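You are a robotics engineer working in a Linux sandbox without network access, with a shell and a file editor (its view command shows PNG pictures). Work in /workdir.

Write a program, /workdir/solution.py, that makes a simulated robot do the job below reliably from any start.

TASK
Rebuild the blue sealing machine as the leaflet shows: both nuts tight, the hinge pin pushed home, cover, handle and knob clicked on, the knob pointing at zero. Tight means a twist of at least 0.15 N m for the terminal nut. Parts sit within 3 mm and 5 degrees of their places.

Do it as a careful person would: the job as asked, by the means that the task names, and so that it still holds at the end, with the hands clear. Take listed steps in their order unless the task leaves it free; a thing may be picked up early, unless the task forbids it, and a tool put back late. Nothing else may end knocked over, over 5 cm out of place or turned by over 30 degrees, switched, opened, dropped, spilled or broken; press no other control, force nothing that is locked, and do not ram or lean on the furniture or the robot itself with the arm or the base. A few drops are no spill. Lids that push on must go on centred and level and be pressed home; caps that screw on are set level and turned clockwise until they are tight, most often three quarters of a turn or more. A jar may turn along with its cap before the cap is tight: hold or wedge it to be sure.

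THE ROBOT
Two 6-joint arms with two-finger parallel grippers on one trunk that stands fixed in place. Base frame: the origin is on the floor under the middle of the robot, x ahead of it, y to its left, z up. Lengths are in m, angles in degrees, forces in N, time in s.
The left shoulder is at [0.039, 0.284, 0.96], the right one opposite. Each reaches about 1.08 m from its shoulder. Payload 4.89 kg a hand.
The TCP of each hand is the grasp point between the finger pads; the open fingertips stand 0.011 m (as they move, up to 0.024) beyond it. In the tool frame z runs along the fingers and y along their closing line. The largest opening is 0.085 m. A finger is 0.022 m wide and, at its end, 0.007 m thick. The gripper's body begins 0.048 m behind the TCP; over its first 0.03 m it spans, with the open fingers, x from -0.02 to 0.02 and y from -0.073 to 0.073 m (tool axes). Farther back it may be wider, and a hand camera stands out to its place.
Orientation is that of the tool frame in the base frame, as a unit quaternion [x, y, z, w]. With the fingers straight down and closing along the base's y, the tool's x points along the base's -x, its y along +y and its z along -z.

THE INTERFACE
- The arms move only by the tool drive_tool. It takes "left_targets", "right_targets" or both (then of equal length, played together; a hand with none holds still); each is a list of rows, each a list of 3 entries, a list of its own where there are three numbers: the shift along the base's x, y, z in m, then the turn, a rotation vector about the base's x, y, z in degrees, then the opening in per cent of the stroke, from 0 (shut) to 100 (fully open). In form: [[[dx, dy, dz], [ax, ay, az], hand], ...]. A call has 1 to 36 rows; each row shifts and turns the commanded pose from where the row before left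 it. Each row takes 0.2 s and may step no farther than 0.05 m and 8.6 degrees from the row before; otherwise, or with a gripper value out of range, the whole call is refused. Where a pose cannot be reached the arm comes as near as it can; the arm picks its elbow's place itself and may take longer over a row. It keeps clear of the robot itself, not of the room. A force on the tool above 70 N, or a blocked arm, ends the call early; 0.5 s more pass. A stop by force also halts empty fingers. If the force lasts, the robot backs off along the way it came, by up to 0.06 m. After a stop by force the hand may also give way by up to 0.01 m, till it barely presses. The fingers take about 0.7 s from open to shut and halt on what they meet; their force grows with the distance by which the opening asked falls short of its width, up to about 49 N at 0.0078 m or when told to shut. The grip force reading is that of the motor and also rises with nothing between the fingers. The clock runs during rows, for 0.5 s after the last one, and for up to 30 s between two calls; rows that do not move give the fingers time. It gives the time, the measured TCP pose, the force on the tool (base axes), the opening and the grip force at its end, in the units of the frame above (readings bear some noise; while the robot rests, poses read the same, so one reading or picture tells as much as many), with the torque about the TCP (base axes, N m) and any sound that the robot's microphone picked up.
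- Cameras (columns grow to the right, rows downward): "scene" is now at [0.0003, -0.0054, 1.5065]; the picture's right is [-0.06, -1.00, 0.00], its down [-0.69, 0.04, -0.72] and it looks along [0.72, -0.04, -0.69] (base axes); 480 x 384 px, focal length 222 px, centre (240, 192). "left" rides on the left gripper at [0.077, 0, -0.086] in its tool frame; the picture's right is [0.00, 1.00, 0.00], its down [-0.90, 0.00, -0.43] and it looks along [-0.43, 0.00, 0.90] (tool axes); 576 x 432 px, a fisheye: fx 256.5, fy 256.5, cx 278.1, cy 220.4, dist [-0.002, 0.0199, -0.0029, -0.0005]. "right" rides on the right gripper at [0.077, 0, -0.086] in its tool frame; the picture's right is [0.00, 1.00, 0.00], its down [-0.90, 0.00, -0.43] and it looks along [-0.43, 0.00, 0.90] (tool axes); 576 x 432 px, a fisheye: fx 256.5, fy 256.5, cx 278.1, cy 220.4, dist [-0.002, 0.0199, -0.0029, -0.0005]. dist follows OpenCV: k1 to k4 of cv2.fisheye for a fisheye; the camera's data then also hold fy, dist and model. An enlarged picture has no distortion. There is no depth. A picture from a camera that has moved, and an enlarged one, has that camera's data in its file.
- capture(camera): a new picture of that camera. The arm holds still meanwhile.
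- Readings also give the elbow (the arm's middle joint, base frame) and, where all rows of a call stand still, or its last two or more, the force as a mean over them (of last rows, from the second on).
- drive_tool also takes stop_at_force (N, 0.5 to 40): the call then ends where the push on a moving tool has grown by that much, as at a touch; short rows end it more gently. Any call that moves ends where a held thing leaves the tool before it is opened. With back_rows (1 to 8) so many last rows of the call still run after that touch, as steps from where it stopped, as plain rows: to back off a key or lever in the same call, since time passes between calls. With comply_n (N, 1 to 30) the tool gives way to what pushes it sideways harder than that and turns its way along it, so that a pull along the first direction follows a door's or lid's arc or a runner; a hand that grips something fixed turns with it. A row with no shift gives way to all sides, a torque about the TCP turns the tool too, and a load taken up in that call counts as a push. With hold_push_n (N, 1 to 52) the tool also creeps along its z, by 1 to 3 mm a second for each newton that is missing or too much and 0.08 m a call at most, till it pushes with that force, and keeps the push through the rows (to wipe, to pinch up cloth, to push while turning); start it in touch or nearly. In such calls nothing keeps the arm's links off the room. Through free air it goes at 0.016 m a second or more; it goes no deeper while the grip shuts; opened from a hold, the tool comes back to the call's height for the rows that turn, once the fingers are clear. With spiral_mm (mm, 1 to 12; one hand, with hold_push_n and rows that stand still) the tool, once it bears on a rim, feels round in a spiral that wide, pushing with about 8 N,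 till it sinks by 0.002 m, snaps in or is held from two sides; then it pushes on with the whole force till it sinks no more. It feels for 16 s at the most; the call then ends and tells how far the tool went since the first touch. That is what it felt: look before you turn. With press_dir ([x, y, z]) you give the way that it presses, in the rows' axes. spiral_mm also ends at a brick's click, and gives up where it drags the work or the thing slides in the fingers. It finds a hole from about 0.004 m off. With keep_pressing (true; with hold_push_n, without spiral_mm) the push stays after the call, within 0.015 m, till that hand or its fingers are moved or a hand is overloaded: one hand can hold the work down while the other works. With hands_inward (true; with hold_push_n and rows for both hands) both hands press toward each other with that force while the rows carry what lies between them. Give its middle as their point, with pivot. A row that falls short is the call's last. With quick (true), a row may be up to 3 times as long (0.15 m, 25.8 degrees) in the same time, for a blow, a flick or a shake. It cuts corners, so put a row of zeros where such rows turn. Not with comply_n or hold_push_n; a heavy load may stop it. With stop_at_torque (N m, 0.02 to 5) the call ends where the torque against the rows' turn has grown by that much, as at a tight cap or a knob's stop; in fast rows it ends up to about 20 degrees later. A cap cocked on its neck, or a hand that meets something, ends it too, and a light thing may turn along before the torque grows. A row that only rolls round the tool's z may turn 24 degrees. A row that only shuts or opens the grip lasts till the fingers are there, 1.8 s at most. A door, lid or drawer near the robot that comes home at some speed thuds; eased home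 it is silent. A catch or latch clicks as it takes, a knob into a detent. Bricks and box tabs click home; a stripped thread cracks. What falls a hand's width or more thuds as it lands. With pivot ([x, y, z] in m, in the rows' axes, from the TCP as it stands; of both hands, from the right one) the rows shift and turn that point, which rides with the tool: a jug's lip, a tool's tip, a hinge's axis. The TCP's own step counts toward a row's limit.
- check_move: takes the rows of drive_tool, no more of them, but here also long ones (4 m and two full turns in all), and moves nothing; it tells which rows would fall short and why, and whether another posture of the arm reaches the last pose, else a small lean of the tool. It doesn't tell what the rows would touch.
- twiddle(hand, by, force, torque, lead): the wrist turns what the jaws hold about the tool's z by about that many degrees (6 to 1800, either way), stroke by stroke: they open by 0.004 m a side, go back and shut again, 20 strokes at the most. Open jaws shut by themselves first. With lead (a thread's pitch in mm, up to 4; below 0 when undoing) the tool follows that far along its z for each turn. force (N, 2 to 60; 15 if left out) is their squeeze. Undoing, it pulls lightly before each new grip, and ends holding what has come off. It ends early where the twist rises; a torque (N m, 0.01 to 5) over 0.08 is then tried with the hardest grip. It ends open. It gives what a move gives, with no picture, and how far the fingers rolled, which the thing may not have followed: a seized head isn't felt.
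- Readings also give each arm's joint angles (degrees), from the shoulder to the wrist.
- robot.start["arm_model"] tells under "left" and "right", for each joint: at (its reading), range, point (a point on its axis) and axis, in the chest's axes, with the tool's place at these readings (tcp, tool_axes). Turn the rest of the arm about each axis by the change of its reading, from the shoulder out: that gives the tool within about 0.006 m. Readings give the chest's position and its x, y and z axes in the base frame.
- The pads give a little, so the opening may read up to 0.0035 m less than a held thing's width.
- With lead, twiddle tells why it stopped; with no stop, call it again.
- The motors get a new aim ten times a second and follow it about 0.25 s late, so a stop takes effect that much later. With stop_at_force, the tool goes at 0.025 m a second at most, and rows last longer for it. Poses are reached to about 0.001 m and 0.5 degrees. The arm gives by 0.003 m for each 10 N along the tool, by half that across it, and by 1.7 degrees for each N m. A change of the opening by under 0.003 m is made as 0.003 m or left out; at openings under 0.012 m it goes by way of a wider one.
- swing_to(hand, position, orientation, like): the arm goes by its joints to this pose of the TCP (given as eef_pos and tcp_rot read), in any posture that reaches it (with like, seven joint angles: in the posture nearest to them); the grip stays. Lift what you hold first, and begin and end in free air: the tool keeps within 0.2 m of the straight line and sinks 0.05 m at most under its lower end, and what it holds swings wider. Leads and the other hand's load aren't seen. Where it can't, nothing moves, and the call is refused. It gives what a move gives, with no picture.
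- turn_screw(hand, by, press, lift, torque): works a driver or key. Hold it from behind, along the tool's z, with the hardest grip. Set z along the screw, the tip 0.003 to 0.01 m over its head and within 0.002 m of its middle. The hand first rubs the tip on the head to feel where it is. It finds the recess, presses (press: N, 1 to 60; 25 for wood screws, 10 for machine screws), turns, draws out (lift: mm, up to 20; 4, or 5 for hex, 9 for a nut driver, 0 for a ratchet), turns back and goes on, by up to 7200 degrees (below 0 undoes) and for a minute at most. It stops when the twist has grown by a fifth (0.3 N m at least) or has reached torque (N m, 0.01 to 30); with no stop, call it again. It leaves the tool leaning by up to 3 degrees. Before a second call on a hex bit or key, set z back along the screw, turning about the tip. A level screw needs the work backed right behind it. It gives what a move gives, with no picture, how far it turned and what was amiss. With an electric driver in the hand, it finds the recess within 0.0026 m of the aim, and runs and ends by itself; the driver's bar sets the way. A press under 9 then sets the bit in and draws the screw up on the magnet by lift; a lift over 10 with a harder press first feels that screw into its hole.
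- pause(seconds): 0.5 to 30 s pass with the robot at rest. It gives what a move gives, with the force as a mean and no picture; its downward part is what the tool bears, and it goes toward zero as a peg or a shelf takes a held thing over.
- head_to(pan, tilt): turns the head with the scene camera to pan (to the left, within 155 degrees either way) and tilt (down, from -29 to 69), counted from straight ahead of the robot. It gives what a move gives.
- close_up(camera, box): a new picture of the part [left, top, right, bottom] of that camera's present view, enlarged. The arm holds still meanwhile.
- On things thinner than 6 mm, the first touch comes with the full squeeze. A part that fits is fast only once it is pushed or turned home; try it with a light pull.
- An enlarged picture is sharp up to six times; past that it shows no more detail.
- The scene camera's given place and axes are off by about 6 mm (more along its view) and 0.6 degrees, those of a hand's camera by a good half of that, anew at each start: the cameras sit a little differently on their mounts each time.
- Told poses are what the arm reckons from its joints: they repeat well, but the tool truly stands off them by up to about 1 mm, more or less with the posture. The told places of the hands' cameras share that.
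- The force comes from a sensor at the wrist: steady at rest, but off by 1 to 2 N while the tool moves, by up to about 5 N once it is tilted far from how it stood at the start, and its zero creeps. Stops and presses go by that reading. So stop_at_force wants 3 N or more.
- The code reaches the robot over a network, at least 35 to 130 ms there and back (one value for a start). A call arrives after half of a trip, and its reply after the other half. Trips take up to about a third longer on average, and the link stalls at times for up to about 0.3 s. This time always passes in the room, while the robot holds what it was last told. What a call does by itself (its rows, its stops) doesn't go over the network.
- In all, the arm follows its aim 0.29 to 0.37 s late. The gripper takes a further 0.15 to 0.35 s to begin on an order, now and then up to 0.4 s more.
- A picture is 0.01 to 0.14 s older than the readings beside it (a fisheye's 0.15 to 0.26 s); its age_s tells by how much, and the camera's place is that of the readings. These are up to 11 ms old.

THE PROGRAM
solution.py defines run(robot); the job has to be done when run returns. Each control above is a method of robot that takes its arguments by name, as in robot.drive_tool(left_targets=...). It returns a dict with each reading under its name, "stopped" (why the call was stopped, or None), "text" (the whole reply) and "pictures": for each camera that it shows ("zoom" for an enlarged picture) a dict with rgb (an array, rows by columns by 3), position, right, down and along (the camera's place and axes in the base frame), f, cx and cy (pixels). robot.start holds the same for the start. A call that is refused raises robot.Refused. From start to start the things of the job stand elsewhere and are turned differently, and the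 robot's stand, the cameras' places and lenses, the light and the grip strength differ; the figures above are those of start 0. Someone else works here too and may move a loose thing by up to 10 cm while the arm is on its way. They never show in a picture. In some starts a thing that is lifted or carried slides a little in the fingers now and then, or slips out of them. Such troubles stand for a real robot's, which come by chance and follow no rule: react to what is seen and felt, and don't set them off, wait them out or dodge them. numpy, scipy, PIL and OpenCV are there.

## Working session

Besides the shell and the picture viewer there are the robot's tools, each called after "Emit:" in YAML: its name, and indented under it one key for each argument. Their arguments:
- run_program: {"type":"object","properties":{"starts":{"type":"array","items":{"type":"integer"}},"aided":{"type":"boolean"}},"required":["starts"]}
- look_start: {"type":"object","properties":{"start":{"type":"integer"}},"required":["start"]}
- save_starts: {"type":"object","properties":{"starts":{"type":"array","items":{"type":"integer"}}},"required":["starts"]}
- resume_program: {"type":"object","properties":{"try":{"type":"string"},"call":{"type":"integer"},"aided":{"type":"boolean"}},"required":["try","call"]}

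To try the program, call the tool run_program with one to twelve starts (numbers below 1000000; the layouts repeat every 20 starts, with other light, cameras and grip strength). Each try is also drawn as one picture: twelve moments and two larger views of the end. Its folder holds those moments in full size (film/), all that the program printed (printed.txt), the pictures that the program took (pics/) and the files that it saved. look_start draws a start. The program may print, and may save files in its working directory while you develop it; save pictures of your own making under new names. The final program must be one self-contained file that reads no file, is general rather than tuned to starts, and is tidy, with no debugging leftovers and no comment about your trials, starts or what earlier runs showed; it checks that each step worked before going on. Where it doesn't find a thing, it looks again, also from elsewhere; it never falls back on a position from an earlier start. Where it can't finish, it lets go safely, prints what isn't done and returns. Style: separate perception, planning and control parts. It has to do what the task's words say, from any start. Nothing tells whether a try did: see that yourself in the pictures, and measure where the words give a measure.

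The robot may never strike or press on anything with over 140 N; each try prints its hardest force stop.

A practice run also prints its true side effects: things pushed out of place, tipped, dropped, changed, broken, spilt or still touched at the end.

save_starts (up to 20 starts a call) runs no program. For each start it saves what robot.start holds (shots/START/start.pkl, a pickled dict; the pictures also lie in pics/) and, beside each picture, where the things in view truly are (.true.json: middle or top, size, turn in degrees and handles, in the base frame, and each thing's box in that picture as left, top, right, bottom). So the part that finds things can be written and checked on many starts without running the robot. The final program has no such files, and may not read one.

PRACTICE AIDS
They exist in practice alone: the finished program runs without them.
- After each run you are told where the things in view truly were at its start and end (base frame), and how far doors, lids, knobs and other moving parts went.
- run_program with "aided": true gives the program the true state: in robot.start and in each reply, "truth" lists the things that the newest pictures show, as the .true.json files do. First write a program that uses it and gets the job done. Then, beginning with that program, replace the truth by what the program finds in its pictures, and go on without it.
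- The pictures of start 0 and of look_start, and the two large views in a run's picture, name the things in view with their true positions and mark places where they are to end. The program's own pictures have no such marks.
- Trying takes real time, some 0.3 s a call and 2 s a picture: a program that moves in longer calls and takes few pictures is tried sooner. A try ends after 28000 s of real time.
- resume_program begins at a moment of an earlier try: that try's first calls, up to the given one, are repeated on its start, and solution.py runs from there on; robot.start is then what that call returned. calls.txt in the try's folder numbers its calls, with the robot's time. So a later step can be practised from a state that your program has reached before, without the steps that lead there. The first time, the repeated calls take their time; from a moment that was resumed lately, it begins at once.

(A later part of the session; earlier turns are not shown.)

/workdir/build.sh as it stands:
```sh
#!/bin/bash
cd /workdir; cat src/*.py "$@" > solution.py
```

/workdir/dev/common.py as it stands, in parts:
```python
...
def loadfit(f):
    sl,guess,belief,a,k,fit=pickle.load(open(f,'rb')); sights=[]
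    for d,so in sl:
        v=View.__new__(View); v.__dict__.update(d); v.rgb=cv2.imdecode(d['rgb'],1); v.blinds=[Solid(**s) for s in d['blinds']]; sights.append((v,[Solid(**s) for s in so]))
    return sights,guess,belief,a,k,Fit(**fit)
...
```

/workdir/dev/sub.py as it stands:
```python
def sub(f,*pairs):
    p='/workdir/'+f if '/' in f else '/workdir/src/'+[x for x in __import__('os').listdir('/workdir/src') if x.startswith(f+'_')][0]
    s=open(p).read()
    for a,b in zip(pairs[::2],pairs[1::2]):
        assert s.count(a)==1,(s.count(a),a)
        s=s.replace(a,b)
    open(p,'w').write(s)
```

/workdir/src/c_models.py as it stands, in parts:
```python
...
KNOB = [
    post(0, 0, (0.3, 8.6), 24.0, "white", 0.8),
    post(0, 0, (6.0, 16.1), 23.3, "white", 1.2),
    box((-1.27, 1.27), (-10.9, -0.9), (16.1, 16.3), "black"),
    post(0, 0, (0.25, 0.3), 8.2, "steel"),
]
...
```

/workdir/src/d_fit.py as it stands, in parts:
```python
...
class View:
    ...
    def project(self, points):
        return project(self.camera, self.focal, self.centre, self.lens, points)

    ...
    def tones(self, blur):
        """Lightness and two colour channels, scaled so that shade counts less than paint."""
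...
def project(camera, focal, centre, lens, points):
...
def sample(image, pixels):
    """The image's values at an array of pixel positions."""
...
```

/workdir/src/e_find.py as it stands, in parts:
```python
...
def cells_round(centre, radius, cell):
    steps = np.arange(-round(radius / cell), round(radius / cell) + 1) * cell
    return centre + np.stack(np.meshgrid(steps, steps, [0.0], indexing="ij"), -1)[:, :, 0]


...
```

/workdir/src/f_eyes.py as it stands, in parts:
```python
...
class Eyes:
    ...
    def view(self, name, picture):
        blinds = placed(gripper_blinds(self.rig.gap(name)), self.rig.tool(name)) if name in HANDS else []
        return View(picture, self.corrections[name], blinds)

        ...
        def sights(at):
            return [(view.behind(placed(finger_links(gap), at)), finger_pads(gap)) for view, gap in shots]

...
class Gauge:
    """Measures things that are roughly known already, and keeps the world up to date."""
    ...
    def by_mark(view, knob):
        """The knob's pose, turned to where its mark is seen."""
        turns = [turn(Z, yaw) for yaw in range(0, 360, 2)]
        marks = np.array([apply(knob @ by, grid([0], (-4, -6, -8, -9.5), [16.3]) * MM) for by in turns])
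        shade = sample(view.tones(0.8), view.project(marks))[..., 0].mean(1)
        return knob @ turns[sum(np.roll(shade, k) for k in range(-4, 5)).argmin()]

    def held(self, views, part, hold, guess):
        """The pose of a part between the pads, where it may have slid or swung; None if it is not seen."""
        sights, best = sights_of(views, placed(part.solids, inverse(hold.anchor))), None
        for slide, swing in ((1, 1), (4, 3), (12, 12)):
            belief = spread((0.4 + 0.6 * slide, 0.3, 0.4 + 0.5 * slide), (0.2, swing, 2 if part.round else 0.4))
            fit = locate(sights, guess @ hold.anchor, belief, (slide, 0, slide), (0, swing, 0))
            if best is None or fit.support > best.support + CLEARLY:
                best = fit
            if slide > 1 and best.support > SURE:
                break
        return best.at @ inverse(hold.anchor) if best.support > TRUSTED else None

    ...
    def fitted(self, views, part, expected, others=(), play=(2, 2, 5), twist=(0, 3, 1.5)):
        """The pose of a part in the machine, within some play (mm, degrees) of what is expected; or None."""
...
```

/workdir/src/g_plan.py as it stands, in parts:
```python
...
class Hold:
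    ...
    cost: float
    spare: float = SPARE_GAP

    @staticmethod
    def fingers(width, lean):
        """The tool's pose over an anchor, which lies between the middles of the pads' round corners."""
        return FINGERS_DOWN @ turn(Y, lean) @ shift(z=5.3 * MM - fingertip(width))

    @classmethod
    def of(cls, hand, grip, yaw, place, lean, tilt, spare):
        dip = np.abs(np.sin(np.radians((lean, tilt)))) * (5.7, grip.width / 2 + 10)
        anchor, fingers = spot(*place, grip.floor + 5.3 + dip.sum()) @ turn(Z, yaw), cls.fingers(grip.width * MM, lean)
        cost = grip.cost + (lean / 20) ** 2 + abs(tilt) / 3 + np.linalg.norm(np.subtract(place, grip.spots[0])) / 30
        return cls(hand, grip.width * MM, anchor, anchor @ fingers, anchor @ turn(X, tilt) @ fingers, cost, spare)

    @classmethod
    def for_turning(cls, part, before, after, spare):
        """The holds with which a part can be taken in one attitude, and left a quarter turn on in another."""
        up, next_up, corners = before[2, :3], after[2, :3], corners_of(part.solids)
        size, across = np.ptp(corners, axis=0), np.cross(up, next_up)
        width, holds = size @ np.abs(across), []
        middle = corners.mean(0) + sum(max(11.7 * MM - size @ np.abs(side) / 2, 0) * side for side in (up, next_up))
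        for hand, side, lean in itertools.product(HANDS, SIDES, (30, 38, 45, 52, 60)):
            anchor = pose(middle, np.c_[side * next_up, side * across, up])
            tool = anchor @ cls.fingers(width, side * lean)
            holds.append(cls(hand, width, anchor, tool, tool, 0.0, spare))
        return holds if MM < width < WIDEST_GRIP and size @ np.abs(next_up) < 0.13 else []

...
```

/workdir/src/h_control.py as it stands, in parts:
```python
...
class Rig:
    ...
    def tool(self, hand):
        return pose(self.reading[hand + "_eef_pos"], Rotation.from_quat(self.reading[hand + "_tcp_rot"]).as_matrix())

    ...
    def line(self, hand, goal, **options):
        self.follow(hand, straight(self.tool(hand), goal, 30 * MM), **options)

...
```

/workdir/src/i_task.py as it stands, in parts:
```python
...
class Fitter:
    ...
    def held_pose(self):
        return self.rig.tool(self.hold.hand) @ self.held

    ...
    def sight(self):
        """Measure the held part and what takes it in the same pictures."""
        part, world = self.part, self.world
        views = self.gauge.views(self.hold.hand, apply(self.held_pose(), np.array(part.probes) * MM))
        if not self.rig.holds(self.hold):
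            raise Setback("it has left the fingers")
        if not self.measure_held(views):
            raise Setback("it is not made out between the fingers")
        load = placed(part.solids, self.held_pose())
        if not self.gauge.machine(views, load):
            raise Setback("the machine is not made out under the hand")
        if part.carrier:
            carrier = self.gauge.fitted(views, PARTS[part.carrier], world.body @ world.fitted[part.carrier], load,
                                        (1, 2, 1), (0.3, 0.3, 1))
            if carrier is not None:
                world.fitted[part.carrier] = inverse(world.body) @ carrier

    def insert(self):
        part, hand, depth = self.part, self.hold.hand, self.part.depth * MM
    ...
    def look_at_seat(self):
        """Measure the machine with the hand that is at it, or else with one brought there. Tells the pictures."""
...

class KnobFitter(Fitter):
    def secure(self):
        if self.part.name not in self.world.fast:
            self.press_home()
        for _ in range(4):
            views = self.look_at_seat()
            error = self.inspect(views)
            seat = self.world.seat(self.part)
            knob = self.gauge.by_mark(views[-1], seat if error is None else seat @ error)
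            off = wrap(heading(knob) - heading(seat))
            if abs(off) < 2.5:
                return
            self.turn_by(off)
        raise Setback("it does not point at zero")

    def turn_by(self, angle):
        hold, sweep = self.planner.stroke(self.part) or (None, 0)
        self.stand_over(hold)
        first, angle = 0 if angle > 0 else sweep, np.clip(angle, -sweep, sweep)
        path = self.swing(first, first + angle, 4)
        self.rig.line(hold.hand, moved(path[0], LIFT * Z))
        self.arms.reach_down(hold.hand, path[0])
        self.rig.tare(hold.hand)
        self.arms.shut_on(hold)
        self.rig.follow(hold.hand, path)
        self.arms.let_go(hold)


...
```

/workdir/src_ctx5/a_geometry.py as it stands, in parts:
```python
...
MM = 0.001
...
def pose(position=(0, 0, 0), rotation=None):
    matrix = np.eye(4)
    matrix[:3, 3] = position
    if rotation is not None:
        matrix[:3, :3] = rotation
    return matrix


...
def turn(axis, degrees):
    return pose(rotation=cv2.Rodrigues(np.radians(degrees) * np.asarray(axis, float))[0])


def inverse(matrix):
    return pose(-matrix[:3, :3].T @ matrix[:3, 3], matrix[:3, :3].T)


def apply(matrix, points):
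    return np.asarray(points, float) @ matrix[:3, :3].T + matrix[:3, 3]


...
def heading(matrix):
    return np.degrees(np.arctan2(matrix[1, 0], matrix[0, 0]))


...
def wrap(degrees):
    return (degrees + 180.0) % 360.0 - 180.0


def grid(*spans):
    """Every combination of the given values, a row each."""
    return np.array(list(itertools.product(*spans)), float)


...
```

Emit:
run_program:
  starts: [24,25,27,29,30,33,34,35,36,37,38,39]
  aided: true

```text
start 24: the program ran to its end; ended at 1041 s after 630 calls; force stops 0; side effects: none; picture: runs/038_start24/film.png
truly, at the start (base frame, m): sealing machine body middle [0.771, -0.118, 0.781], turned -93.0 degrees; insulating bar middle [0.636, 0.211, 0.736], turned 87.0 degrees; heating strip middle [0.646, 0.033, 0.748], turned -97.0 degrees; pressing arm middle [0.645, -0.296, 0.751], turned -88.0 degrees; hinge pin middle [0.754, -0.322, 0.755], turned -89.0 degrees; terminal nut middle [0.868, 0.179, 0.736], turned -97.0 degrees; terminal nut middle [0.786, 0.122, 0.736], turned -111.0 degrees; strip cover middle [0.726, 0.207, 0.738], turned -114.0 degrees; arm handle middle [0.955, 0.151, 0.737], turned -104.0 degrees; timer knob middle [0.796, -0.413, 0.738], turned 5.0 degrees; strip rest middle [0.646, 0.033, 0.738], turned -97.0 degrees; year block middle [0.646, -0.537, 0.753], turned -95.0 degrees; pin rest middle [0.754, -0.323, 0.743], turned -89.0 degrees; day block middle [0.701, -0.542, 0.753], turned -95.0 degrees; month block middle [0.641, -0.592, 0.753], turned -95.0 degrees; month block middle [0.696, -0.597, 0.753], turned -95.0 degrees
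truly, at the end (base frame, m): sealing machine body middle [0.772, -0.118, 0.781], turned -92.0 degrees; heating strip middle [0.788, -0.093, 0.793], turned 88.0 degrees; pressing arm middle [0.788, -0.118, 0.816], turned -92.0 degrees; hinge pin middle [0.777, -0.229, 0.822], turned -93.0 degrees; terminal nut middle [0.792, -0.009, 0.802], turned -106.0 degrees; strip cover middle [0.789, -0.092, 0.787], turned 88.0 degrees; arm handle middle [0.791, -0.032, 0.839], turned -93.0 degrees; timer knob middle [0.742, -0.087, 0.787], turned -95.0 degrees

start 25: the program ran to its end; ended at 1044 s after 695 calls; force stops 0; side effects: none; picture: runs/038_start25/film.png
truly, at the start (base frame, m): sealing machine body middle [0.812, -0.003, 0.781], turned 84.0 degrees; insulating bar middle [0.645, -0.02, 0.736], turned -106.0 degrees; heating strip middle [0.712, 0.001, 0.748], turned -97.0 degrees; pressing arm middle [0.686, -0.235, 0.751], turned -90.0 degrees; hinge pin middle [0.792, -0.251, 0.755], turned -125.0 degrees; terminal nut middle [0.869, 0.3, 0.736], turned 38.0 degrees; terminal nut middle [0.927, 0.178, 0.736], turned 85.0 degrees; strip cover middle [0.806, 0.246, 0.738], turned -86.0 degrees; arm handle middle [0.947, 0.246, 0.737], turned -106.0 degrees; timer knob middle [0.824, -0.389, 0.738], turned 168.0 degrees; pin rest middle [0.791, -0.251, 0.743], turned -125.0 degrees; strip rest middle [0.712, 0.001, 0.738], turned -97.0 degrees; year block middle [0.702, -0.48, 0.753], turned -96.0 degrees; day block middle [0.756, -0.486, 0.753], turned -96.0 degrees; month block middle [0.696, -0.534, 0.753], turned -96.0 degrees; leaflet middle [0.984, -0.132, 0.863], turned -101.0 degrees
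truly, at the end (base frame, m): sealing machine body middle [0.806, -0.001, 0.781], turned 86.0 degrees; insulating bar middle [0.788, -0.027, 0.785], turned -94.0 degrees; heating strip middle [0.788, -0.026, 0.793], turned -94.0 degrees; pressing arm middle [0.79, -0.001, 0.816], turned 86.0 degrees; hinge pin middle [0.804, 0.11, 0.822], turned 86.0 degrees; terminal nut middle [0.794, 0.056, 0.802], turned 120.0 degrees; terminal nut middle [0.782, -0.109, 0.802], turned 62.0 degrees; strip cover middle [0.788, -0.026, 0.787], turned 86.0 degrees; arm handle middle [0.784, -0.086, 0.838], turned -94.0 degrees; timer knob middle [0.835, -0.033, 0.787], turned 86.0 degrees

start 27: the program ran to its end; ended at 924 s after 583 calls; force stops 0; side effects: none; picture: runs/038_start27/film.png
truly, at the start (base frame, m): sealing machine body middle [0.774, 0.154, 0.781], turned -85.0 degrees; insulating bar middle [0.699, 0.381, 0.736], turned -64.0 degrees; heating strip middle [0.648, 0.194, 0.748], turned -98.0 degrees; pressing arm middle [0.697, -0.121, 0.751], turned -76.0 degrees; hinge pin middle [0.786, -0.022, 0.755], turned -84.0 degrees; terminal nut middle [0.776, 0.395, 0.736], turned -101.0 degrees; terminal nut middle [0.794, 0.353, 0.736], turned 117.0 degrees; strip cover middle [0.713, 0.482, 0.738], turned 3.0 degrees; arm handle middle [0.866, 0.442, 0.737], turned 129.0 degrees; timer knob middle [1.011, -0.106, 0.738], turned -176.0 degrees; strip rest middle [0.648, 0.194, 0.738], turned -98.0 degrees; pin rest middle [0.786, -0.023, 0.743], turned -84.0 degrees; year block middle [0.766, -0.303, 0.753], turned -83.0 degrees
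truly, at the end (base frame, m): sealing machine body middle [0.774, 0.154, 0.781], turned -84.0 degrees; heating strip middle [0.787, 0.183, 0.793], turned 96.0 degrees; pressing arm middle [0.791, 0.157, 0.816], turned -85.0 degrees; hinge pin middle [0.795, 0.046, 0.822], turned -85.0 degrees; terminal nut middle [0.779, 0.265, 0.802], turned 22.0 degrees; strip cover middle [0.787, 0.183, 0.787], turned -85.0 degrees; arm handle middle [0.782, 0.243, 0.839], turned 95.0 degrees; timer knob middle [0.74, 0.181, 0.787], turned -85.0 degrees

start 29: the program ran to its end; ended at 967 s after 582 calls; force stops 0; side effects: none; picture: runs/038_start29/film.png
truly, at the start (base frame, m): sealing machine body middle [0.799, -0.035, 0.781], turned -44.0 degrees; insulating bar middle [0.491, 0.088, 0.736], turned -28.0 degrees; heating strip middle [0.689, -0.069, 0.748], turned -49.0 degrees; pressing arm middle [0.835, -0.251, 0.751], turned -46.0 degrees; hinge pin middle [0.944, -0.151, 0.755], turned -52.0 degrees; terminal nut middle [0.711, 0.161, 0.736], turned -40.0 degrees; terminal nut middle [0.67, 0.191, 0.736], turned 158.0 degrees; strip cover middle [0.551, 0.167, 0.738], turned -47.0 degrees; arm handle middle [0.73, 0.278, 0.737], turned 175.0 degrees; timer knob middle [1.002, -0.216, 0.738], turned 173.0 degrees; strip rest middle [0.689, -0.069, 0.738], turned -49.0 degrees; leaflet middle [0.948, 0.103, 0.863], turned -49.0 degrees
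truly, at the end (base frame, m): sealing machine body middle [0.799, -0.035, 0.781], turned -43.0 degrees; heating strip middle [0.79, -0.005, 0.793], turned 137.0 degrees; pressing arm middle [0.809, -0.022, 0.816], turned -43.0 degrees; hinge pin middle [0.886, -0.103, 0.822], turned -43.0 degrees; terminal nut middle [0.729, 0.052, 0.802], turned -95.0 degrees; strip cover middle [0.79, -0.005, 0.787], turned 137.0 degrees; arm handle middle [0.746, 0.036, 0.838], turned 137.0 degrees; timer knob middle [0.756, -0.037, 0.787], turned -42.0 degrees

start 30: the program ran to its end; ended at 941 s after 566 calls; force stops 0; side effects: none; picture: runs/038_start30/film.png
truly, at the start (base frame, m): sealing machine body middle [0.817, -0.078, 0.781], turned -47.0 degrees; insulating bar middle [0.541, 0.061, 0.736], turned 116.0 degrees; heating strip middle [0.631, -0.109, 0.748], turned -49.0 degrees; pressing arm middle [0.862, -0.299, 0.751], turned -58.0 degrees; hinge pin middle [1.021, -0.188, 0.755], turned -57.0 degrees; terminal nut middle [0.61, 0.154, 0.736], turned -95.0 degrees; terminal nut middle [0.694, 0.074, 0.736], turned -110.0 degrees; strip cover middle [0.562, 0.125, 0.738], turned -51.0 degrees; arm handle middle [0.751, 0.304, 0.737], turned 109.0 degrees; timer knob middle [0.949, -0.258, 0.738], turned -164.0 degrees; strip rest middle [0.631, -0.109, 0.738], turned -49.0 degrees; leaflet middle [0.925, 0.086, 0.863], turned -48.0 degrees
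truly, at the end (base frame, m): sealing machine body middle [0.816, -0.077, 0.781], turned -47.0 degrees; heating strip middle [0.809, -0.047, 0.793], turned 133.0 degrees; pressing arm middle [0.827, -0.065, 0.816], turned -46.0 degrees; hinge pin middle [0.899, -0.149, 0.822], turned -47.0 degrees; terminal nut middle [0.752, 0.014, 0.802], turned -164.0 degrees; strip cover middle [0.809, -0.046, 0.787], turned 133.0 degrees; arm handle middle [0.767, -0.002, 0.838], turned 133.0 degrees; timer knob middle [0.773, -0.076, 0.787], turned -42.0 degrees

start 33: the program ran to its end; ended at 1067 s after 707 calls; force stops 0; side effects: none; picture: runs/038_start33/film.png
truly, at the start (base frame, m): sealing machine body middle [0.872, -0.082, 0.781], turned -92.0 degrees; insulating bar middle [0.72, 0.21, 0.736], turned -82.0 degrees; heating strip middle [0.749, -0.05, 0.748], turned -91.0 degrees; pressing arm middle [0.745, -0.29, 0.751], turned 84.0 degrees; hinge pin middle [0.92, -0.258, 0.755], turned -86.0 degrees; terminal nut middle [0.91, 0.174, 0.736], turned -39.0 degrees; terminal nut middle [0.708, 0.078, 0.736], turned 121.0 degrees; strip cover middle [0.843, 0.233, 0.738], turned -88.0 degrees; arm handle middle [1.016, 0.239, 0.737], turned -121.0 degrees; timer knob middle [0.98, -0.374, 0.738], turned 35.0 degrees; strip rest middle [0.749, -0.05, 0.738], turned -91.0 degrees
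truly, at the end (base frame, m): sealing machine body middle [0.871, -0.081, 0.781], turned -92.0 degrees; insulating bar middle [0.888, -0.054, 0.785], turned -92.0 degrees; heating strip middle [0.888, -0.055, 0.793], turned -92.0 degrees; pressing arm middle [0.887, -0.081, 0.816], turned -92.0 degrees; hinge pin middle [0.877, -0.192, 0.822], turned -92.0 degrees; terminal nut middle [0.885, -0.138, 0.802], turned -100.0 degrees; terminal nut middle [0.89, 0.028, 0.802], turned 88.0 degrees; strip cover middle [0.888, -0.055, 0.787], turned -92.0 degrees; arm handle middle [0.89, 0.005, 0.838], turned -91.0 degrees; timer knob middle [0.841, -0.05, 0.787], turned -96.0 degrees
bar: it does not sit in its place

start 34: the program ran to its end; ended at 967 s after 638 calls; force stops 0; side effects: none; picture: runs/038_start34/film.png
truly, at the start (base frame, m): sealing machine body middle [0.676, -0.016, 0.781], turned -39.0 degrees; insulating bar middle [0.406, -0.048, 0.736], turned -34.0 degrees; heating strip middle [0.514, -0.041, 0.748], turned -23.0 degrees; pressing arm middle [0.734, -0.239, 0.751], turned -65.0 degrees; hinge pin middle [0.813, -0.135, 0.755], turned -40.0 degrees; terminal nut middle [0.442, 0.181, 0.736], turned 2.0 degrees; terminal nut middle [0.567, 0.205, 0.736], turned -140.0 degrees; strip cover middle [0.347, 0.067, 0.738], turned -105.0 degrees; arm handle middle [0.528, 0.26, 0.737], turned 99.0 degrees; timer knob middle [0.877, -0.322, 0.738], turned 126.0 degrees; leaflet middle [0.812, 0.106, 0.863], turned -38.0 degrees; strip rest middle [0.514, -0.041, 0.738], turned -23.0 degrees
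truly, at the end (base frame, m): sealing machine body middle [0.678, -0.014, 0.781], turned -38.0 degrees; heating strip middle [0.666, 0.015, 0.793], turned -38.0 degrees; pressing arm middle [0.687, -0.001, 0.816], turned -38.0 degrees; hinge pin middle [0.769, -0.075, 0.822], turned -39.0 degrees; terminal nut middle [0.732, -0.036, 0.802], turned -49.0 degrees; terminal nut middle [0.601, 0.066, 0.802], turned -156.0 degrees; strip cover middle [0.666, 0.015, 0.787], turned 142.0 degrees; arm handle middle [0.619, 0.053, 0.839], turned -38.0 degrees; timer knob middle [0.635, -0.02, 0.787], turned -40.0 degrees

start 35: the program ran to its end; ended at 966 s after 595 calls; force stops 0; side effects: none; picture: runs/038_start35/film.png
truly, at the start (base frame, m): sealing machine body middle [0.847, -0.008, 0.781], turned -94.0 degrees; insulating bar middle [0.698, 0.201, 0.736], turned 95.0 degrees; heating strip middle [0.722, 0.033, 0.748], turned -113.0 degrees; pressing arm middle [0.71, -0.213, 0.751], turned 72.0 degrees; hinge pin middle [0.819, -0.189, 0.755], turned -86.0 degrees; terminal nut middle [0.965, 0.246, 0.736], turned -66.0 degrees; terminal nut middle [0.788, 0.207, 0.736], turned 164.0 degrees; strip cover middle [0.84, 0.26, 0.738], turned -89.0 degrees; arm handle middle [0.894, 0.237, 0.737], turned 85.0 degrees; timer knob middle [0.899, -0.289, 0.738], turned -106.0 degrees
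truly, at the end (base frame, m): sealing machine body middle [0.845, -0.008, 0.781], turned -94.0 degrees; heating strip middle [0.863, 0.018, 0.793], turned 86.0 degrees; pressing arm middle [0.862, -0.008, 0.816], turned -94.0 degrees; hinge pin middle [0.848, -0.118, 0.822], turned -94.0 degrees; terminal nut middle [0.869, 0.101, 0.802], turned -119.0 degrees; strip cover middle [0.863, 0.018, 0.787], turned 86.0 degrees; arm handle middle [0.867, 0.078, 0.839], turned 86.0 degrees; timer knob middle [0.817, 0.024, 0.787], turned -94.0 degrees

start 36: the program ran to its end; ended at 1130 s after 703 calls; force stops 0; side effects: none; picture: runs/038_start36/film.png
truly, at the start (base frame, m): sealing machine body middle [0.86, 0.032, 0.781], turned -91.0 degrees; insulating bar middle [0.744, 0.228, 0.736], turned -178.0 degrees; heating strip middle [0.722, 0.044, 0.748], turned -94.0 degrees; pressing arm middle [0.743, -0.206, 0.751], turned -98.0 degrees; hinge pin middle [0.836, -0.221, 0.755], turned -111.0 degrees; terminal nut middle [0.898, 0.361, 0.736], turned 93.0 degrees; terminal nut middle [0.892, 0.258, 0.736], turned 123.0 degrees; strip cover middle [0.78, 0.319, 0.738], turned -69.0 degrees; arm handle middle [1.009, 0.336, 0.737], turned -148.0 degrees; timer knob middle [1.005, -0.229, 0.738], turned -136.0 degrees; pin rest middle [0.836, -0.222, 0.743], turned -111.0 degrees; year block middle [0.789, -0.428, 0.753], turned -89.0 degrees; day block middle [0.844, -0.426, 0.753], turned -89.0 degrees; month block middle [0.791, -0.483, 0.753], turned -89.0 degrees; month block middle [0.846, -0.481, 0.753], turned -89.0 degrees; type board middle [0.818, -0.482, 0.734], turned -89.0 degrees
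truly, at the end (base frame, m): sealing machine body middle [0.861, 0.032, 0.781], turned -91.0 degrees; insulating bar middle [0.877, 0.059, 0.785], turned 89.0 degrees; heating strip middle [0.877, 0.058, 0.793], turned 89.0 degrees; pressing arm middle [0.878, 0.032, 0.816], turned -92.0 degrees; hinge pin middle [0.869, -0.078, 0.822], turned -91.0 degrees; terminal nut middle [0.878, 0.142, 0.802], turned 14.0 degrees; terminal nut middle [0.876, -0.024, 0.802], turned 89.0 degrees; strip cover middle [0.877, 0.059, 0.787], turned 89.0 degrees; arm handle middle [0.88, 0.118, 0.838], turned -90.0 degrees; timer knob middle [0.83, 0.062, 0.787], turned -89.0 degrees

start 37: the program ran to its end; ended at 1222 s after 774 calls; force stops 0; side effects: none; picture: runs/038_start37/film.png
truly, at the start (base frame, m): sealing machine body middle [0.847, 0.076, 0.781], turned -82.0 degrees; insulating bar middle [0.685, 0.047, 0.736], turned 92.0 degrees; heating strip middle [0.724, 0.112, 0.748], turned -87.0 degrees; pressing arm middle [0.855, -0.206, 0.751], turned -2.0 degrees; hinge pin middle [0.83, -0.126, 0.755], turned -106.0 degrees; terminal nut middle [1.01, 0.375, 0.736], turned -78.0 degrees; terminal nut middle [0.841, 0.29, 0.736], turned 120.0 degrees; strip cover middle [0.709, 0.339, 0.738], turned 95.0 degrees; arm handle middle [0.819, 0.38, 0.737], turned -12.0 degrees; timer knob middle [0.922, -0.287, 0.738], turned -104.0 degrees; strip rest middle [0.724, 0.112, 0.738], turned -87.0 degrees
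truly, at the end (base frame, m): sealing machine body middle [0.842, 0.084, 0.781], turned -81.0 degrees; heating strip middle [0.854, 0.113, 0.793], turned 99.0 degrees; pressing arm middle [0.858, 0.087, 0.816], turned -81.0 degrees; hinge pin middle [0.868, -0.024, 0.822], turned -81.0 degrees; terminal nut middle [0.841, 0.195, 0.802], turned -165.0 degrees; strip cover middle [0.854, 0.113, 0.787], turned -81.0 degrees; arm handle middle [0.844, 0.172, 0.838], turned -81.0 degrees; timer knob middle [0.807, 0.108, 0.787], turned -80.0 degrees
first nut: it does not sit in its place
first nut: the machine is not made out under the hand
first nut: the machine is not made out under the hand
first nut: the machine is not made out under the hand
first nut: the machine is not made out under the hand

start 38: the program ran to its end; ended at 960 s after 605 calls; force stops 0; side effects: none; picture: runs/038_start38/film.png
truly, at the start (base frame, m): sealing machine body middle [0.785, -0.031, 0.781], turned -84.0 degrees; insulating bar middle [0.616, 0.261, 0.736], turned -90.0 degrees; heating strip middle [0.643, 0.021, 0.748], turned -97.0 degrees; pressing arm middle [0.67, -0.223, 0.751], turned -78.0 degrees; hinge pin middle [0.778, -0.244, 0.755], turned -62.0 degrees; terminal nut middle [0.761, 0.283, 0.736], turned -7.0 degrees; terminal nut middle [0.768, 0.172, 0.736], turned 79.0 degrees; strip cover middle [0.685, 0.193, 0.738], turned -86.0 degrees; arm handle middle [0.834, 0.28, 0.737], turned -157.0 degrees; timer knob middle [0.778, -0.321, 0.738], turned -50.0 degrees; strip rest middle [0.643, 0.021, 0.738], turned -97.0 degrees; year block middle [0.739, -0.467, 0.753], turned -87.0 degrees; pin rest middle [0.778, -0.244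, 0.743], turned -62.0 degrees; day block middle [0.794, -0.465, 0.753], turned -87.0 degrees; month block middle [0.741, -0.522, 0.753], turned -87.0 degrees; month block middle [0.796, -0.52, 0.753], turned -87.0 degrees
truly, at the end (base frame, m): sealing machine body middle [0.786, -0.032, 0.781], turned -83.0 degrees; heating strip middle [0.798, -0.003, 0.793], turned 97.0 degrees; pressing arm middle [0.801, -0.029, 0.816], turned -83.0 degrees; hinge pin middle [0.808, -0.14, 0.822], turned -84.0 degrees; terminal nut middle [0.788, 0.08, 0.802], turned -10.0 degrees; strip cover middle [0.798, -0.003, 0.787], turned 97.0 degrees; arm handle middle [0.791, 0.057, 0.838], turned 97.0 degrees; timer knob middle [0.751, -0.005, 0.787], turned -85.0 degrees

start 39: the program ran to its end; ended at 949 s after 593 calls; force stops 0; side effects: none; picture: runs/038_start39/film.png
truly, at the start (base frame, m): sealing machine body middle [0.849, -0.072, 0.781], turned -99.0 degrees; insulating bar middle [0.691, 0.187, 0.736], turned -96.0 degrees; heating strip middle [0.728, -0.017, 0.748], turned -83.0 degrees; pressing arm middle [0.704, -0.254, 0.751], turned -113.0 degrees; hinge pin middle [0.828, -0.25, 0.755], turned -97.0 degrees; terminal nut middle [0.75, 0.136, 0.736], turned -144.0 degrees; terminal nut middle [0.905, 0.092, 0.736], turned -162.0 degrees; strip cover middle [0.763, 0.23, 0.738], turned 92.0 degrees; arm handle middle [0.885, 0.201, 0.737], turned -91.0 degrees; timer knob middle [0.859, -0.351, 0.738], turned 11.0 degrees; pin rest middle [0.828, -0.251, 0.743], turned -97.0 degrees; strip rest middle [0.728, -0.017, 0.738], turned -83.0 degrees; year block middle [0.727, -0.52, 0.753], turned -96.0 degrees
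truly, at the end (base frame, m): sealing machine body middle [0.849, -0.072, 0.781], turned -98.0 degrees; insulating bar middle [0.868, -0.048, 0.785], turned -97.0 degrees; heating strip middle [0.868, -0.048, 0.793], turned -97.0 degrees; pressing arm middle [0.866, -0.074, 0.816], turned -98.0 degrees; hinge pin middle [0.844, -0.183, 0.822], turned -98.0 degrees; terminal nut middle [0.879, 0.035, 0.802], turned 163.0 degrees; terminal nut middle [0.857, -0.13, 0.802], turned 144.0 degrees; strip cover middle [0.868, -0.048, 0.787], turned 83.0 degrees; arm handle middle [0.877, 0.012, 0.839], turned -98.0 degrees; timer knob middle [0.822, -0.039, 0.787], turned -97.0 degrees
```

```bash
cd /workdir; cp -r src src_ctx7; for s in 30 33; do echo == $s; awk '/===== knob/,/===== bar/' runs/038_start$s/log.txt | grep -v "^ *[0-9]* *[0-9]*      " | tail -12 | cut -c1-150; done; ls runs/038_start30 | head -40 | tr '\n' ' '
```

```text
== 30
  37   68   shut gap 23.9 force 38
  42   76    f009_held d 0.3 -0.1 0.1 0.1 -0.5 -0.7 sup 0.77 n 161
  42   76    f010_held d 0.3 -0.1 0.1 0.1 -0.8 -1.0 sup 0.77 n 161
  42   76    f011_machine d 0.2 0.3 -0.4 -0.0 0.0 -0.0 sup 0.82 n 354
  44   80   aligned 0.08 0.01 -0.05
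  57   93    ! drive_tool stopped: None heard: snap
  57   93   rocked F -4 -2 20
  67  102    f012_machine d 0.1 -0.1 0.3 -0.0 0.0 0.1 sup 0.84 n 332
  67  102    f013_fitted d 0.2 0.0 0.1 -0.1 0.0 2.0 sup 0.85 n 158
  67  102    f014_fitted d 0.2 0.0 0.2 -0.1 0.5 1.6 sup 0.84 n 158
  67  102   TRUE timer knob 0.774 -0.077 0.787 yaw -43.0 tilt 0 z [0.779, 0.795]
  67  102 ===== bar real 200 cpu 22
== 33
  47   76   shut gap 24.2 force 46
  52   85    f010_held d 1.5 -0.1 -0.8 -0.1 -0.3 0.4 sup 0.65 n 168
  52   85    f011_held d 1.7 -0.1 -1.0 -0.1 -0.6 1.0 sup 0.67 n 166
  52   85    f012_machine d 0.2 -0.4 0.5 0.0 0.1 -0.0 sup 0.73 n 547
  53   87   aligned -0.02 0.04 0.26
  70  104    ! drive_tool stopped: None heard: snap
  70  104   rocked F -2 -2 26
  80  113    f013_machine d -0.2 0.1 0.1 0.1 0.1 -0.0 sup 0.72 n 486
  80  113    f014_fitted d -0.1 -0.1 0.3 -0.0 0.0 -1.7 sup 0.82 n 165
  80  113    f015_fitted d -0.2 -0.1 0.3 -0.0 0.1 -1.8 sup 0.82 n 165
  80  113   TRUE timer knob 0.842 -0.050 0.787 yaw -96.0 tilt 0 z [0.779, 0.795]
  80  113 ===== bar real 212 cpu 20
calls.txt f001_calibrate.jpg f001_calibrate.pkl f002_calibrate.jpg f002_calibrate.pkl f003_fit_body.jpg f003_fit_body.pkl f004_find_leaflet.jpg f004_find_leaflet.pkl f005_find_leaflet.jpg f005_find_leaflet.pkl f006_fit_body.jpg f006_fit_body.pkl f007_loose.jpg f007_loose.pkl f008_loose.jpg f008_loose.pkl f009_held.jpg f009_held.pkl f010_held.jpg f010_held.pkl f011_machine.jpg f011_machine.pkl f012_machine.jpg f012_machine.pkl f013_fitted.jpg f013_fitted.pkl f014_fitted.jpg f014_fitted.pkl f015_loose.jpg f015_loose.pkl f016_loose.jpg f016_loose.pkl f017_held.jpg f017_held.pkl f018_held.jpg f018_held.pkl f019_machine.jpg f019_machine.pkl f020_machine.jpg 
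```

```bash
cd /workdir; export OMP_NUM_THREADS=1 OPENBLAS_NUM_THREADS=1; grep -n "def loadfit" -A8 dev/common.py; cat > dev/t36.py <<'EOF'
exec(open('/workdir/dev/common.py').read())
ims=[]
for s in (30,33,24,36):
    f=sorted(glob.glob('/workdir/runs/038_start%d/f*_fitted.pkl'%s))[0]
    r=loadfit(f); sights,guess,fit=r[0],r[1],r[-1]; at=fit['at'] if isinstance(fit,dict) else fit.at
    v=sights[-1][0]; A=pose(at[:3,3])@turn(Z,heading(guess))
    for z,R in ((16.2,16),(0,32)):
        c=apply(A,cells_round(z*MM*Z,R*MM,R*MM/150)).transpose(1,0,2)[::-1]; im=sample(v.rgb,v.project(c)).copy(); im[::4,150]=(255,0,0); im[150,::4]=(255,0,0); ims.append(im)
    print(s,'seat %.1f fit %.1f mark %.1f'%(heading(guess),heading(at),heading(Gauge.by_mark(v,at))))
cv2.imwrite('/tmp/m.png',np.vstack([np.hstack(ims[0::2]),np.hstack(ims[1::2])])[...,::-1])
EOF
python dev/t36.py
```

```text
73:def loadfit(f):
74-    sl,guess,belief,a,k,fit=pickle.load(open(f,'rb')); sights=[]
75-    for d,so in sl:
76-        v=View.__new__(View); v.__dict__.update(d); v.rgb=cv2.imdecode(d['rgb'],1); v.blinds=[Solid(**s) for s in d['blinds']]; sights.append((v,[Solid(**s) for s in so]))
77-    return sights,guess,belief,a,k,Fit(**fit)
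78-def tool_gap(v):
79-    a,b=v.blinds[:2]; gap=np.linalg.norm(a.at[:3,3]-b.at[:3,3])-7.8*MM
80-    return pose((a.at[:3,3]+b.at[:3,3])/2,a.at[:3,:3])@shift(z=-(fingertip(gap)-18.85*MM)),gap
81-def rays_of(v):
30 seat -47.4 fit -45.3 mark -45.3
33 seat -92.9 fit -94.6 mark -94.6
24 seat -92.7 fit -94.2 mark -94.2
36 seat -91.2 fit -90.4 mark -90.4
```

View /tmp/m.png

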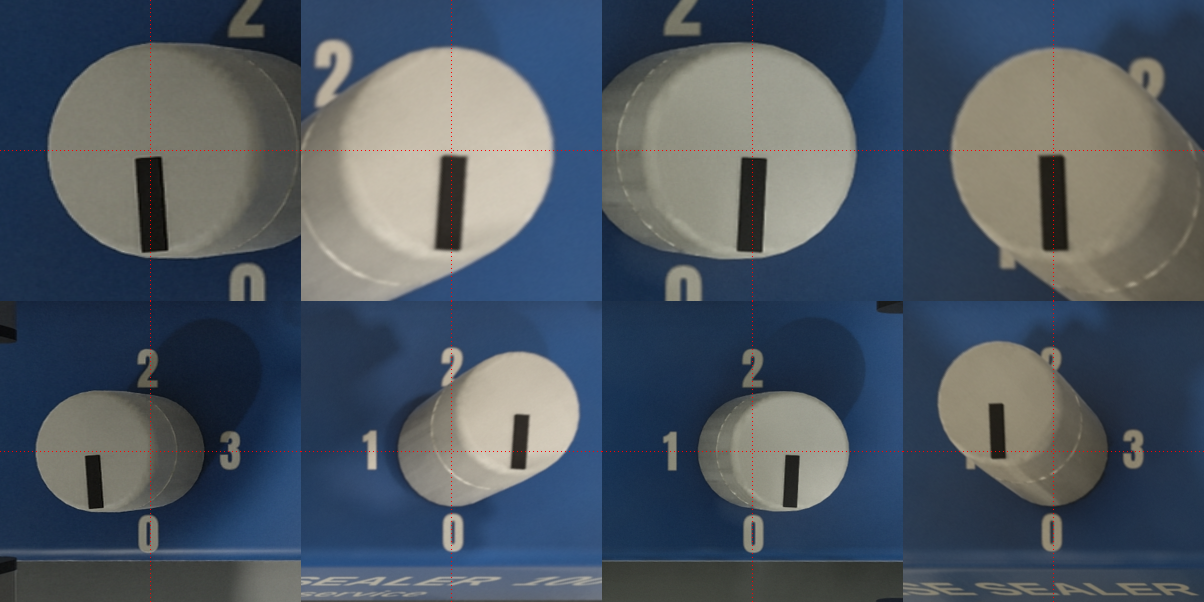

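```bash
cd /workdir; export OMP_NUM_THREADS=1 OPENBLAS_NUM_THREADS=1; python - <<'EOF'
exec(open('/workdir/dev/sub.py').read())
sub('f','''    def held(self, views''','''    @classmethod
    def by_slope(cls, view, knob):
        """The same from an enlarged picture, and finer, by the slope of the mark's middle line."""
        knob = cls.by_mark(view, knob)
        along, across = np.linspace(-9.7, -2, 30), np.linspace(-3, 3, 61)
        points = grid(across, along, [16.3]).reshape(len(across), len(along), 3) * MM
        shade = sample(view.tones(0.8), view.project(apply(knob, points)))[..., 0]
        dark, light = np.percentile(shade, (15, 70))
        ink = np.clip(3 * (light - shade) / max(light - dark, 1) - 1, 1e-6, 1)
        return knob @ turn(Z, -np.degrees(np.polyfit(along, across @ ink / ink.sum(0), 1)[0]))

    def held(self, views''')
sub('i','''class KnobFitter(Fitter):
''','''class KnobFitter(Fitter):
    def sight(self):
        views = super().sight()
        self.held = inverse(self.rig.tool(self.hold.hand)) @ self.gauge.by_slope(views[-1], self.held_pose())
        return views

''','''self.gauge.by_mark(views[-1], seat if''','''self.gauge.by_slope(views[-1], seat if''',
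'''        for _ in range(4):
            views = self.look_at_seat()
            error''','''        for allowed in (1.5, 1.5, 2.0, 3.0):
            views = self.look_at_seat()
            error''','abs(off) < 2.5','abs(off) < allowed',
'''                world.fitted[part.carrier] = inverse(world.body) @ carrier
''','''                world.fitted[part.carrier] = inverse(world.body) @ carrier
        return views
''')
EOF
cat > dev/t36.py <<'EOF'
exec(open('/workdir/dev/common.py').read())
import re
for d in sorted(glob.glob('/workdir/runs/038_start*')):
    r=loadfit(sorted(glob.glob(d+'/f*_fitted.pkl'))[0]); v=r[0][-1][0]; t=re.search(r'TRUE timer knob.*yaw (\S+)',open(d+'/log.txt').read())
    h=loadfit(sorted(glob.glob(d+'/f*_held.pkl'))[0]); so=h[0][0][1]; at=h[-1].at@so[0].at@inverse(KNOB[0].at)
    print(d[-2:],'seat %.1f slope %.1f true'%(heading(r[1]),heading(Gauge.by_slope(v,r[-1].at))),t.group(1),'held corr %.1f'%wrap(heading(Gauge.by_slope(h[0][-1][0],at))-heading(at)))
EOF
./build.sh; python dev/t36.py; awk '/===== first nut/,/===== second/' runs/038_start37/log.txt | grep -v "run_down\|_held" | awk '!/^ *[0-9]+ +[0-9]+      / || NR<32' | head -75 | cut -c1-110 | sed 's/  */ /g'
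```

```text
24 seat -92.7 slope -95.6 true -96.0 held corr -2.5
25 seat 83.6 slope 83.4 true 170.0 held corr 0.3
27 seat -84.8 slope -84.9 true -85.0 held corr 1.6
29 seat -43.8 slope -42.6 true -43.0 held corr 4.2
30 seat -47.4 slope -43.3 true -43.0 held corr 2.4
33 seat -92.9 slope -96.7 true -96.0 held corr 1.6
34 seat -39.3 slope -41.4 true -41.0 held corr -1.9
35 seat -93.3 slope -93.0 true -93.0 held corr 0.5
36 seat -91.2 slope -89.0 true -89.0 held corr 0.7
37 seat -81.8 slope -80.6 true -81.0 held corr 0.6
38 seat -83.9 slope -85.8 true -47.0 held corr -1.5
39 seat -98.5 slope -98.3 true -98.0 held corr -0.3
 152 213 ===== first nut real 418 cpu 25
 152 213 plan left lean 20 yaw 0 at 0 0 10 cost 1.0 spare 16 src 1.011 0.375 0.728 6 up 0.0 0.0 1.0 
 156 225 f034_loose d -0.2 0.5 -0.7 -0.0 0.0 -0.0 sup 0.79 n 49
 159 228 f035_loose d -0.1 0.0 0.4 -0.0 0.0 -0.0 sup 0.82 n 48
 161 232 shut gap 22.6 force 38
 166 240 f038_machine d 0.6 -0.0 -0.7 0.1 0.2 0.0 sup 0.74 n 408
 169 244 aligned -0.21 -0.21 0.22
 179 255 F -0 -0 4 M -0.03 0.31 -0.01 gap 22.2
 180 256 F 1 -0 1 M -0.01 0.27 0.00 gap 22.2
 187 269 f039_machine d -0.2 -0.3 0.6 0.0 -0.1 0.1 sup 0.83 n 247
 187 269 f040_fitted d -2.9 -1.6 0.1 0.0 -0.0 0.0 sup 0.61 n 157
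 187 269 f041_fitted d 0.8 0.1 5.7 -0.0 -4.4 0.0 sup 0.67 n 172
 187 269 SETBACK it does not sit in its place
 187 269 TRUE terminal nut 0.846 0.187 0.806 yaw -153.0 tilt 0 z [0.8, 0.813]
 187 269 TRUE terminal nut 0.841 0.290 0.736 yaw 120.0 tilt 0 z [0.73, 0.743]
 189 273 plan left lean 0 yaw 0 at 0 0 8 cost 0.0 spare 16 src 0.844 0.190 0.794 -82 up 0.0 0.0 1.0 
 192 281 f042_loose d 4.5 1.3 1.8 0.0 -0.0 0.0 sup 0.79 n 48
 195 283 f043_loose d -0.7 0.0 1.3 0.0 -0.0 0.0 sup 0.69 n 48
 197 288 shut gap 22.2 force 38
 203 293 f046_machine d 1.8 0.4 2.1 -0.0 0.0 0.3 sup 0.61 n 258
 207 296 f049_machine d 0.4 -1.5 -1.1 -0.0 0.0 0.3 sup 0.57 n 312
 211 300 f052_machine d -2.0 -0.5 -3.9 0.0 0.0 -0.0 sup 0.48 n 408
 211 300 f053_machine d -2.0 -0.5 -3.9 0.0 0.0 -0.0 sup 0.48 n 408
 211 300 SETBACK the machine is not made out under the hand
 211 300 TRUE terminal nut 0.845 0.185 0.826 yaw -155.0 tilt 5 z [0.818, 0.833]
 211 300 TRUE terminal nut 0.841 0.290 0.736 yaw 120.0 tilt 0 z [0.73, 0.743]
 218 309 ! drive_tool stopped: stopped in row 1 (left hand): the force on the tool changed by as much as w
 219 310 F -1 -8 -3 M 0.12 0.11 0.02 gap 21.8
 220 311 F -0 -4 -2 M 0.03 0.05 -0.02 gap 21.8
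 221 312 F 0 -2 -1 M 0.08 0.08 0.02 gap 21.8
 223 316 plan left lean 10 yaw 0 at 0 0 9 cost 0.2 spare 16 src 0.846 0.187 0.797 -82 up 0.0 0.0 1.0 
 226 320 f057_loose d -1.9 0.8 0.2 0.0 -0.0 0.0 sup 0.87 n 49
 229 322 f058_loose d 0.3 0.1 -0.0 0.0 0.0 0.0 sup 0.83 n 49
 231 326 shut gap 22.2 force 38
 237 332 f061_machine d -1.7 -0.6 -4.9 -0.1 -0.0 0.2 sup 0.49 n 419
 237 332 f062_machine d -1.9 -0.6 -4.8 -0.1 0.0 0.2 sup 0.49 n 416
 237 332 SETBACK the machine is not made out under the hand
 237 332 TRUE terminal nut 0.844 0.186 0.825 yaw -156.0 tilt 5 z [0.818, 0.833]
 237 332 TRUE terminal nut 0.841 0.290 0.736 yaw 120.0 tilt 0 z [0.73, 0.743]
 244 342 ! drive_tool stopped: stopped in row 1 (left hand): the force on the tool changed by as much as w
 249 348 plan left lean 20 yaw 0 at 0 0 10 cost 1.0 spare 16 src 0.846 0.188 0.797 -82 up 0.0 0.0 1.0 
 252 352 f065_loose d -6.4 1.8 0.2 0.0 0.0 0.0 sup 0.77 n 49
 255 354 f066_loose d -0.1 -0.1 0.3 0.0 0.0 0.0 sup 0.81 n 49
 257 358 shut gap 21.8 force 38
 263 365 f070_machine d 3.8 -0.4 0.5 -0.0 0.0 -0.1 sup 0.43 n 410
 263 365 f071_machine d 3.6 -0.4 1.0 0.0 -0.0 -0.1 sup 0.43 n 410
 263 365 SETBACK the machine is not made out under the hand
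 263 365 TRUE terminal nut 0.844 0.186 0.826 yaw -157.0 tilt 5 z [0.818, 0.833]
 263 365 TRUE terminal nut 0.841 0.290 0.736 yaw 120.0 tilt 0 z [0.73, 0.743]
 269 374 ! drive_tool stopped: stopped in row 1 (left hand): the force on the tool changed by as much as w
 274 380 plan left lean 30 yaw 0 at 0 0 11 cost 2.2 spare 16 src 0.847 0.195 0.798 -82 up 0.0 0.0 1.0 
 277 384 f074_loose d -2.4 0.7 0.2 0.0 0.0 0.0 sup 0.87 n 49
 280 386 f075_loose d -0.7 -0.0 0.6 0.0 0.0 0.0 sup 0.85 n 49
 282 390 shut gap 21.8 force 38
 288 396 f079_machine d 3.2 -1.4 2.4 0.0 0.2 0.1 sup 0.43 n 395
 288 396 f080_machine d 5.6 -0.7 1.3 -0.0 -0.0 -0.8 sup 0.43 n 419
 288 396 SETBACK the machine is not made out under the hand
 288 396 TRUE terminal nut 0.845 0.186 0.824 yaw -156.0 tilt 4 z [0.817, 0.832]
 288 396 TRUE terminal nut 0.841 0.290 0.736 yaw 120.0 tilt 0 z [0.73, 0.743]
 295 406 ! drive_tool stopped: stopped in row 1 (left hand): the force on the tool changed by as much as w
 301 414 plan left lean 0 yaw 0 at 0 0 8 cost 0.0 spare 16 src 0.847 0.198 0.798 -82 up 0.0 0.0 1.0 
 304 419 f084_loose d -3.7 0.0 -0.9 0.0 0.0 0.0 sup 0.73 n 48
 307 421 f085_loose d 0.7 -0.1 -0.2 0.0 0.0 0.0 sup 0.78 n 48
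 309 425 shut gap 21.8 force 38
 315 431 f088_machine d -2.5 -0.5 4.6 -0.0 0.1 -0.6 sup 0.54 n 269
 319 434 f091_machine d -4.5 -1.9 1.1 -0.0 0.1 0.2 sup 0.51 n 374
 323 437 f094_machine d -1.1 0.0 -3.7 0.0 -0.0 0.3 sup 0.50 n 407
 330 447 aligned 0.15 -0.22 -0.11
 347 472 f095_machine d -2.8 0.7 -2.8 0.1 -0.1 0.1 sup 0.83 n 245
 347 472 f096_fitted d -3.0 -1.5 -0.1 0.0 0.1 -0.0 sup 0.61 n 155
 347 472 f097_fitted d 0.6 0.1 5.5 -0.0 -4.4 -0.0 sup 0.69 n 169
 422 664 shut gap 22.2 force 38
 425 668 tighten 120 grip 38 twist 0.31 F -4 0 1 off -0.1 -0.5 -1.1 -0.6
 427 671 TRUE terminal nut 0.841 0.195 0.802 yaw -165.0 tilt 0 z [0.795, 0.808]
 427 671 TRUE terminal nut 0.841 0.290 0.736 yaw 120.0 tilt 0 z [0.73, 0.743]
```

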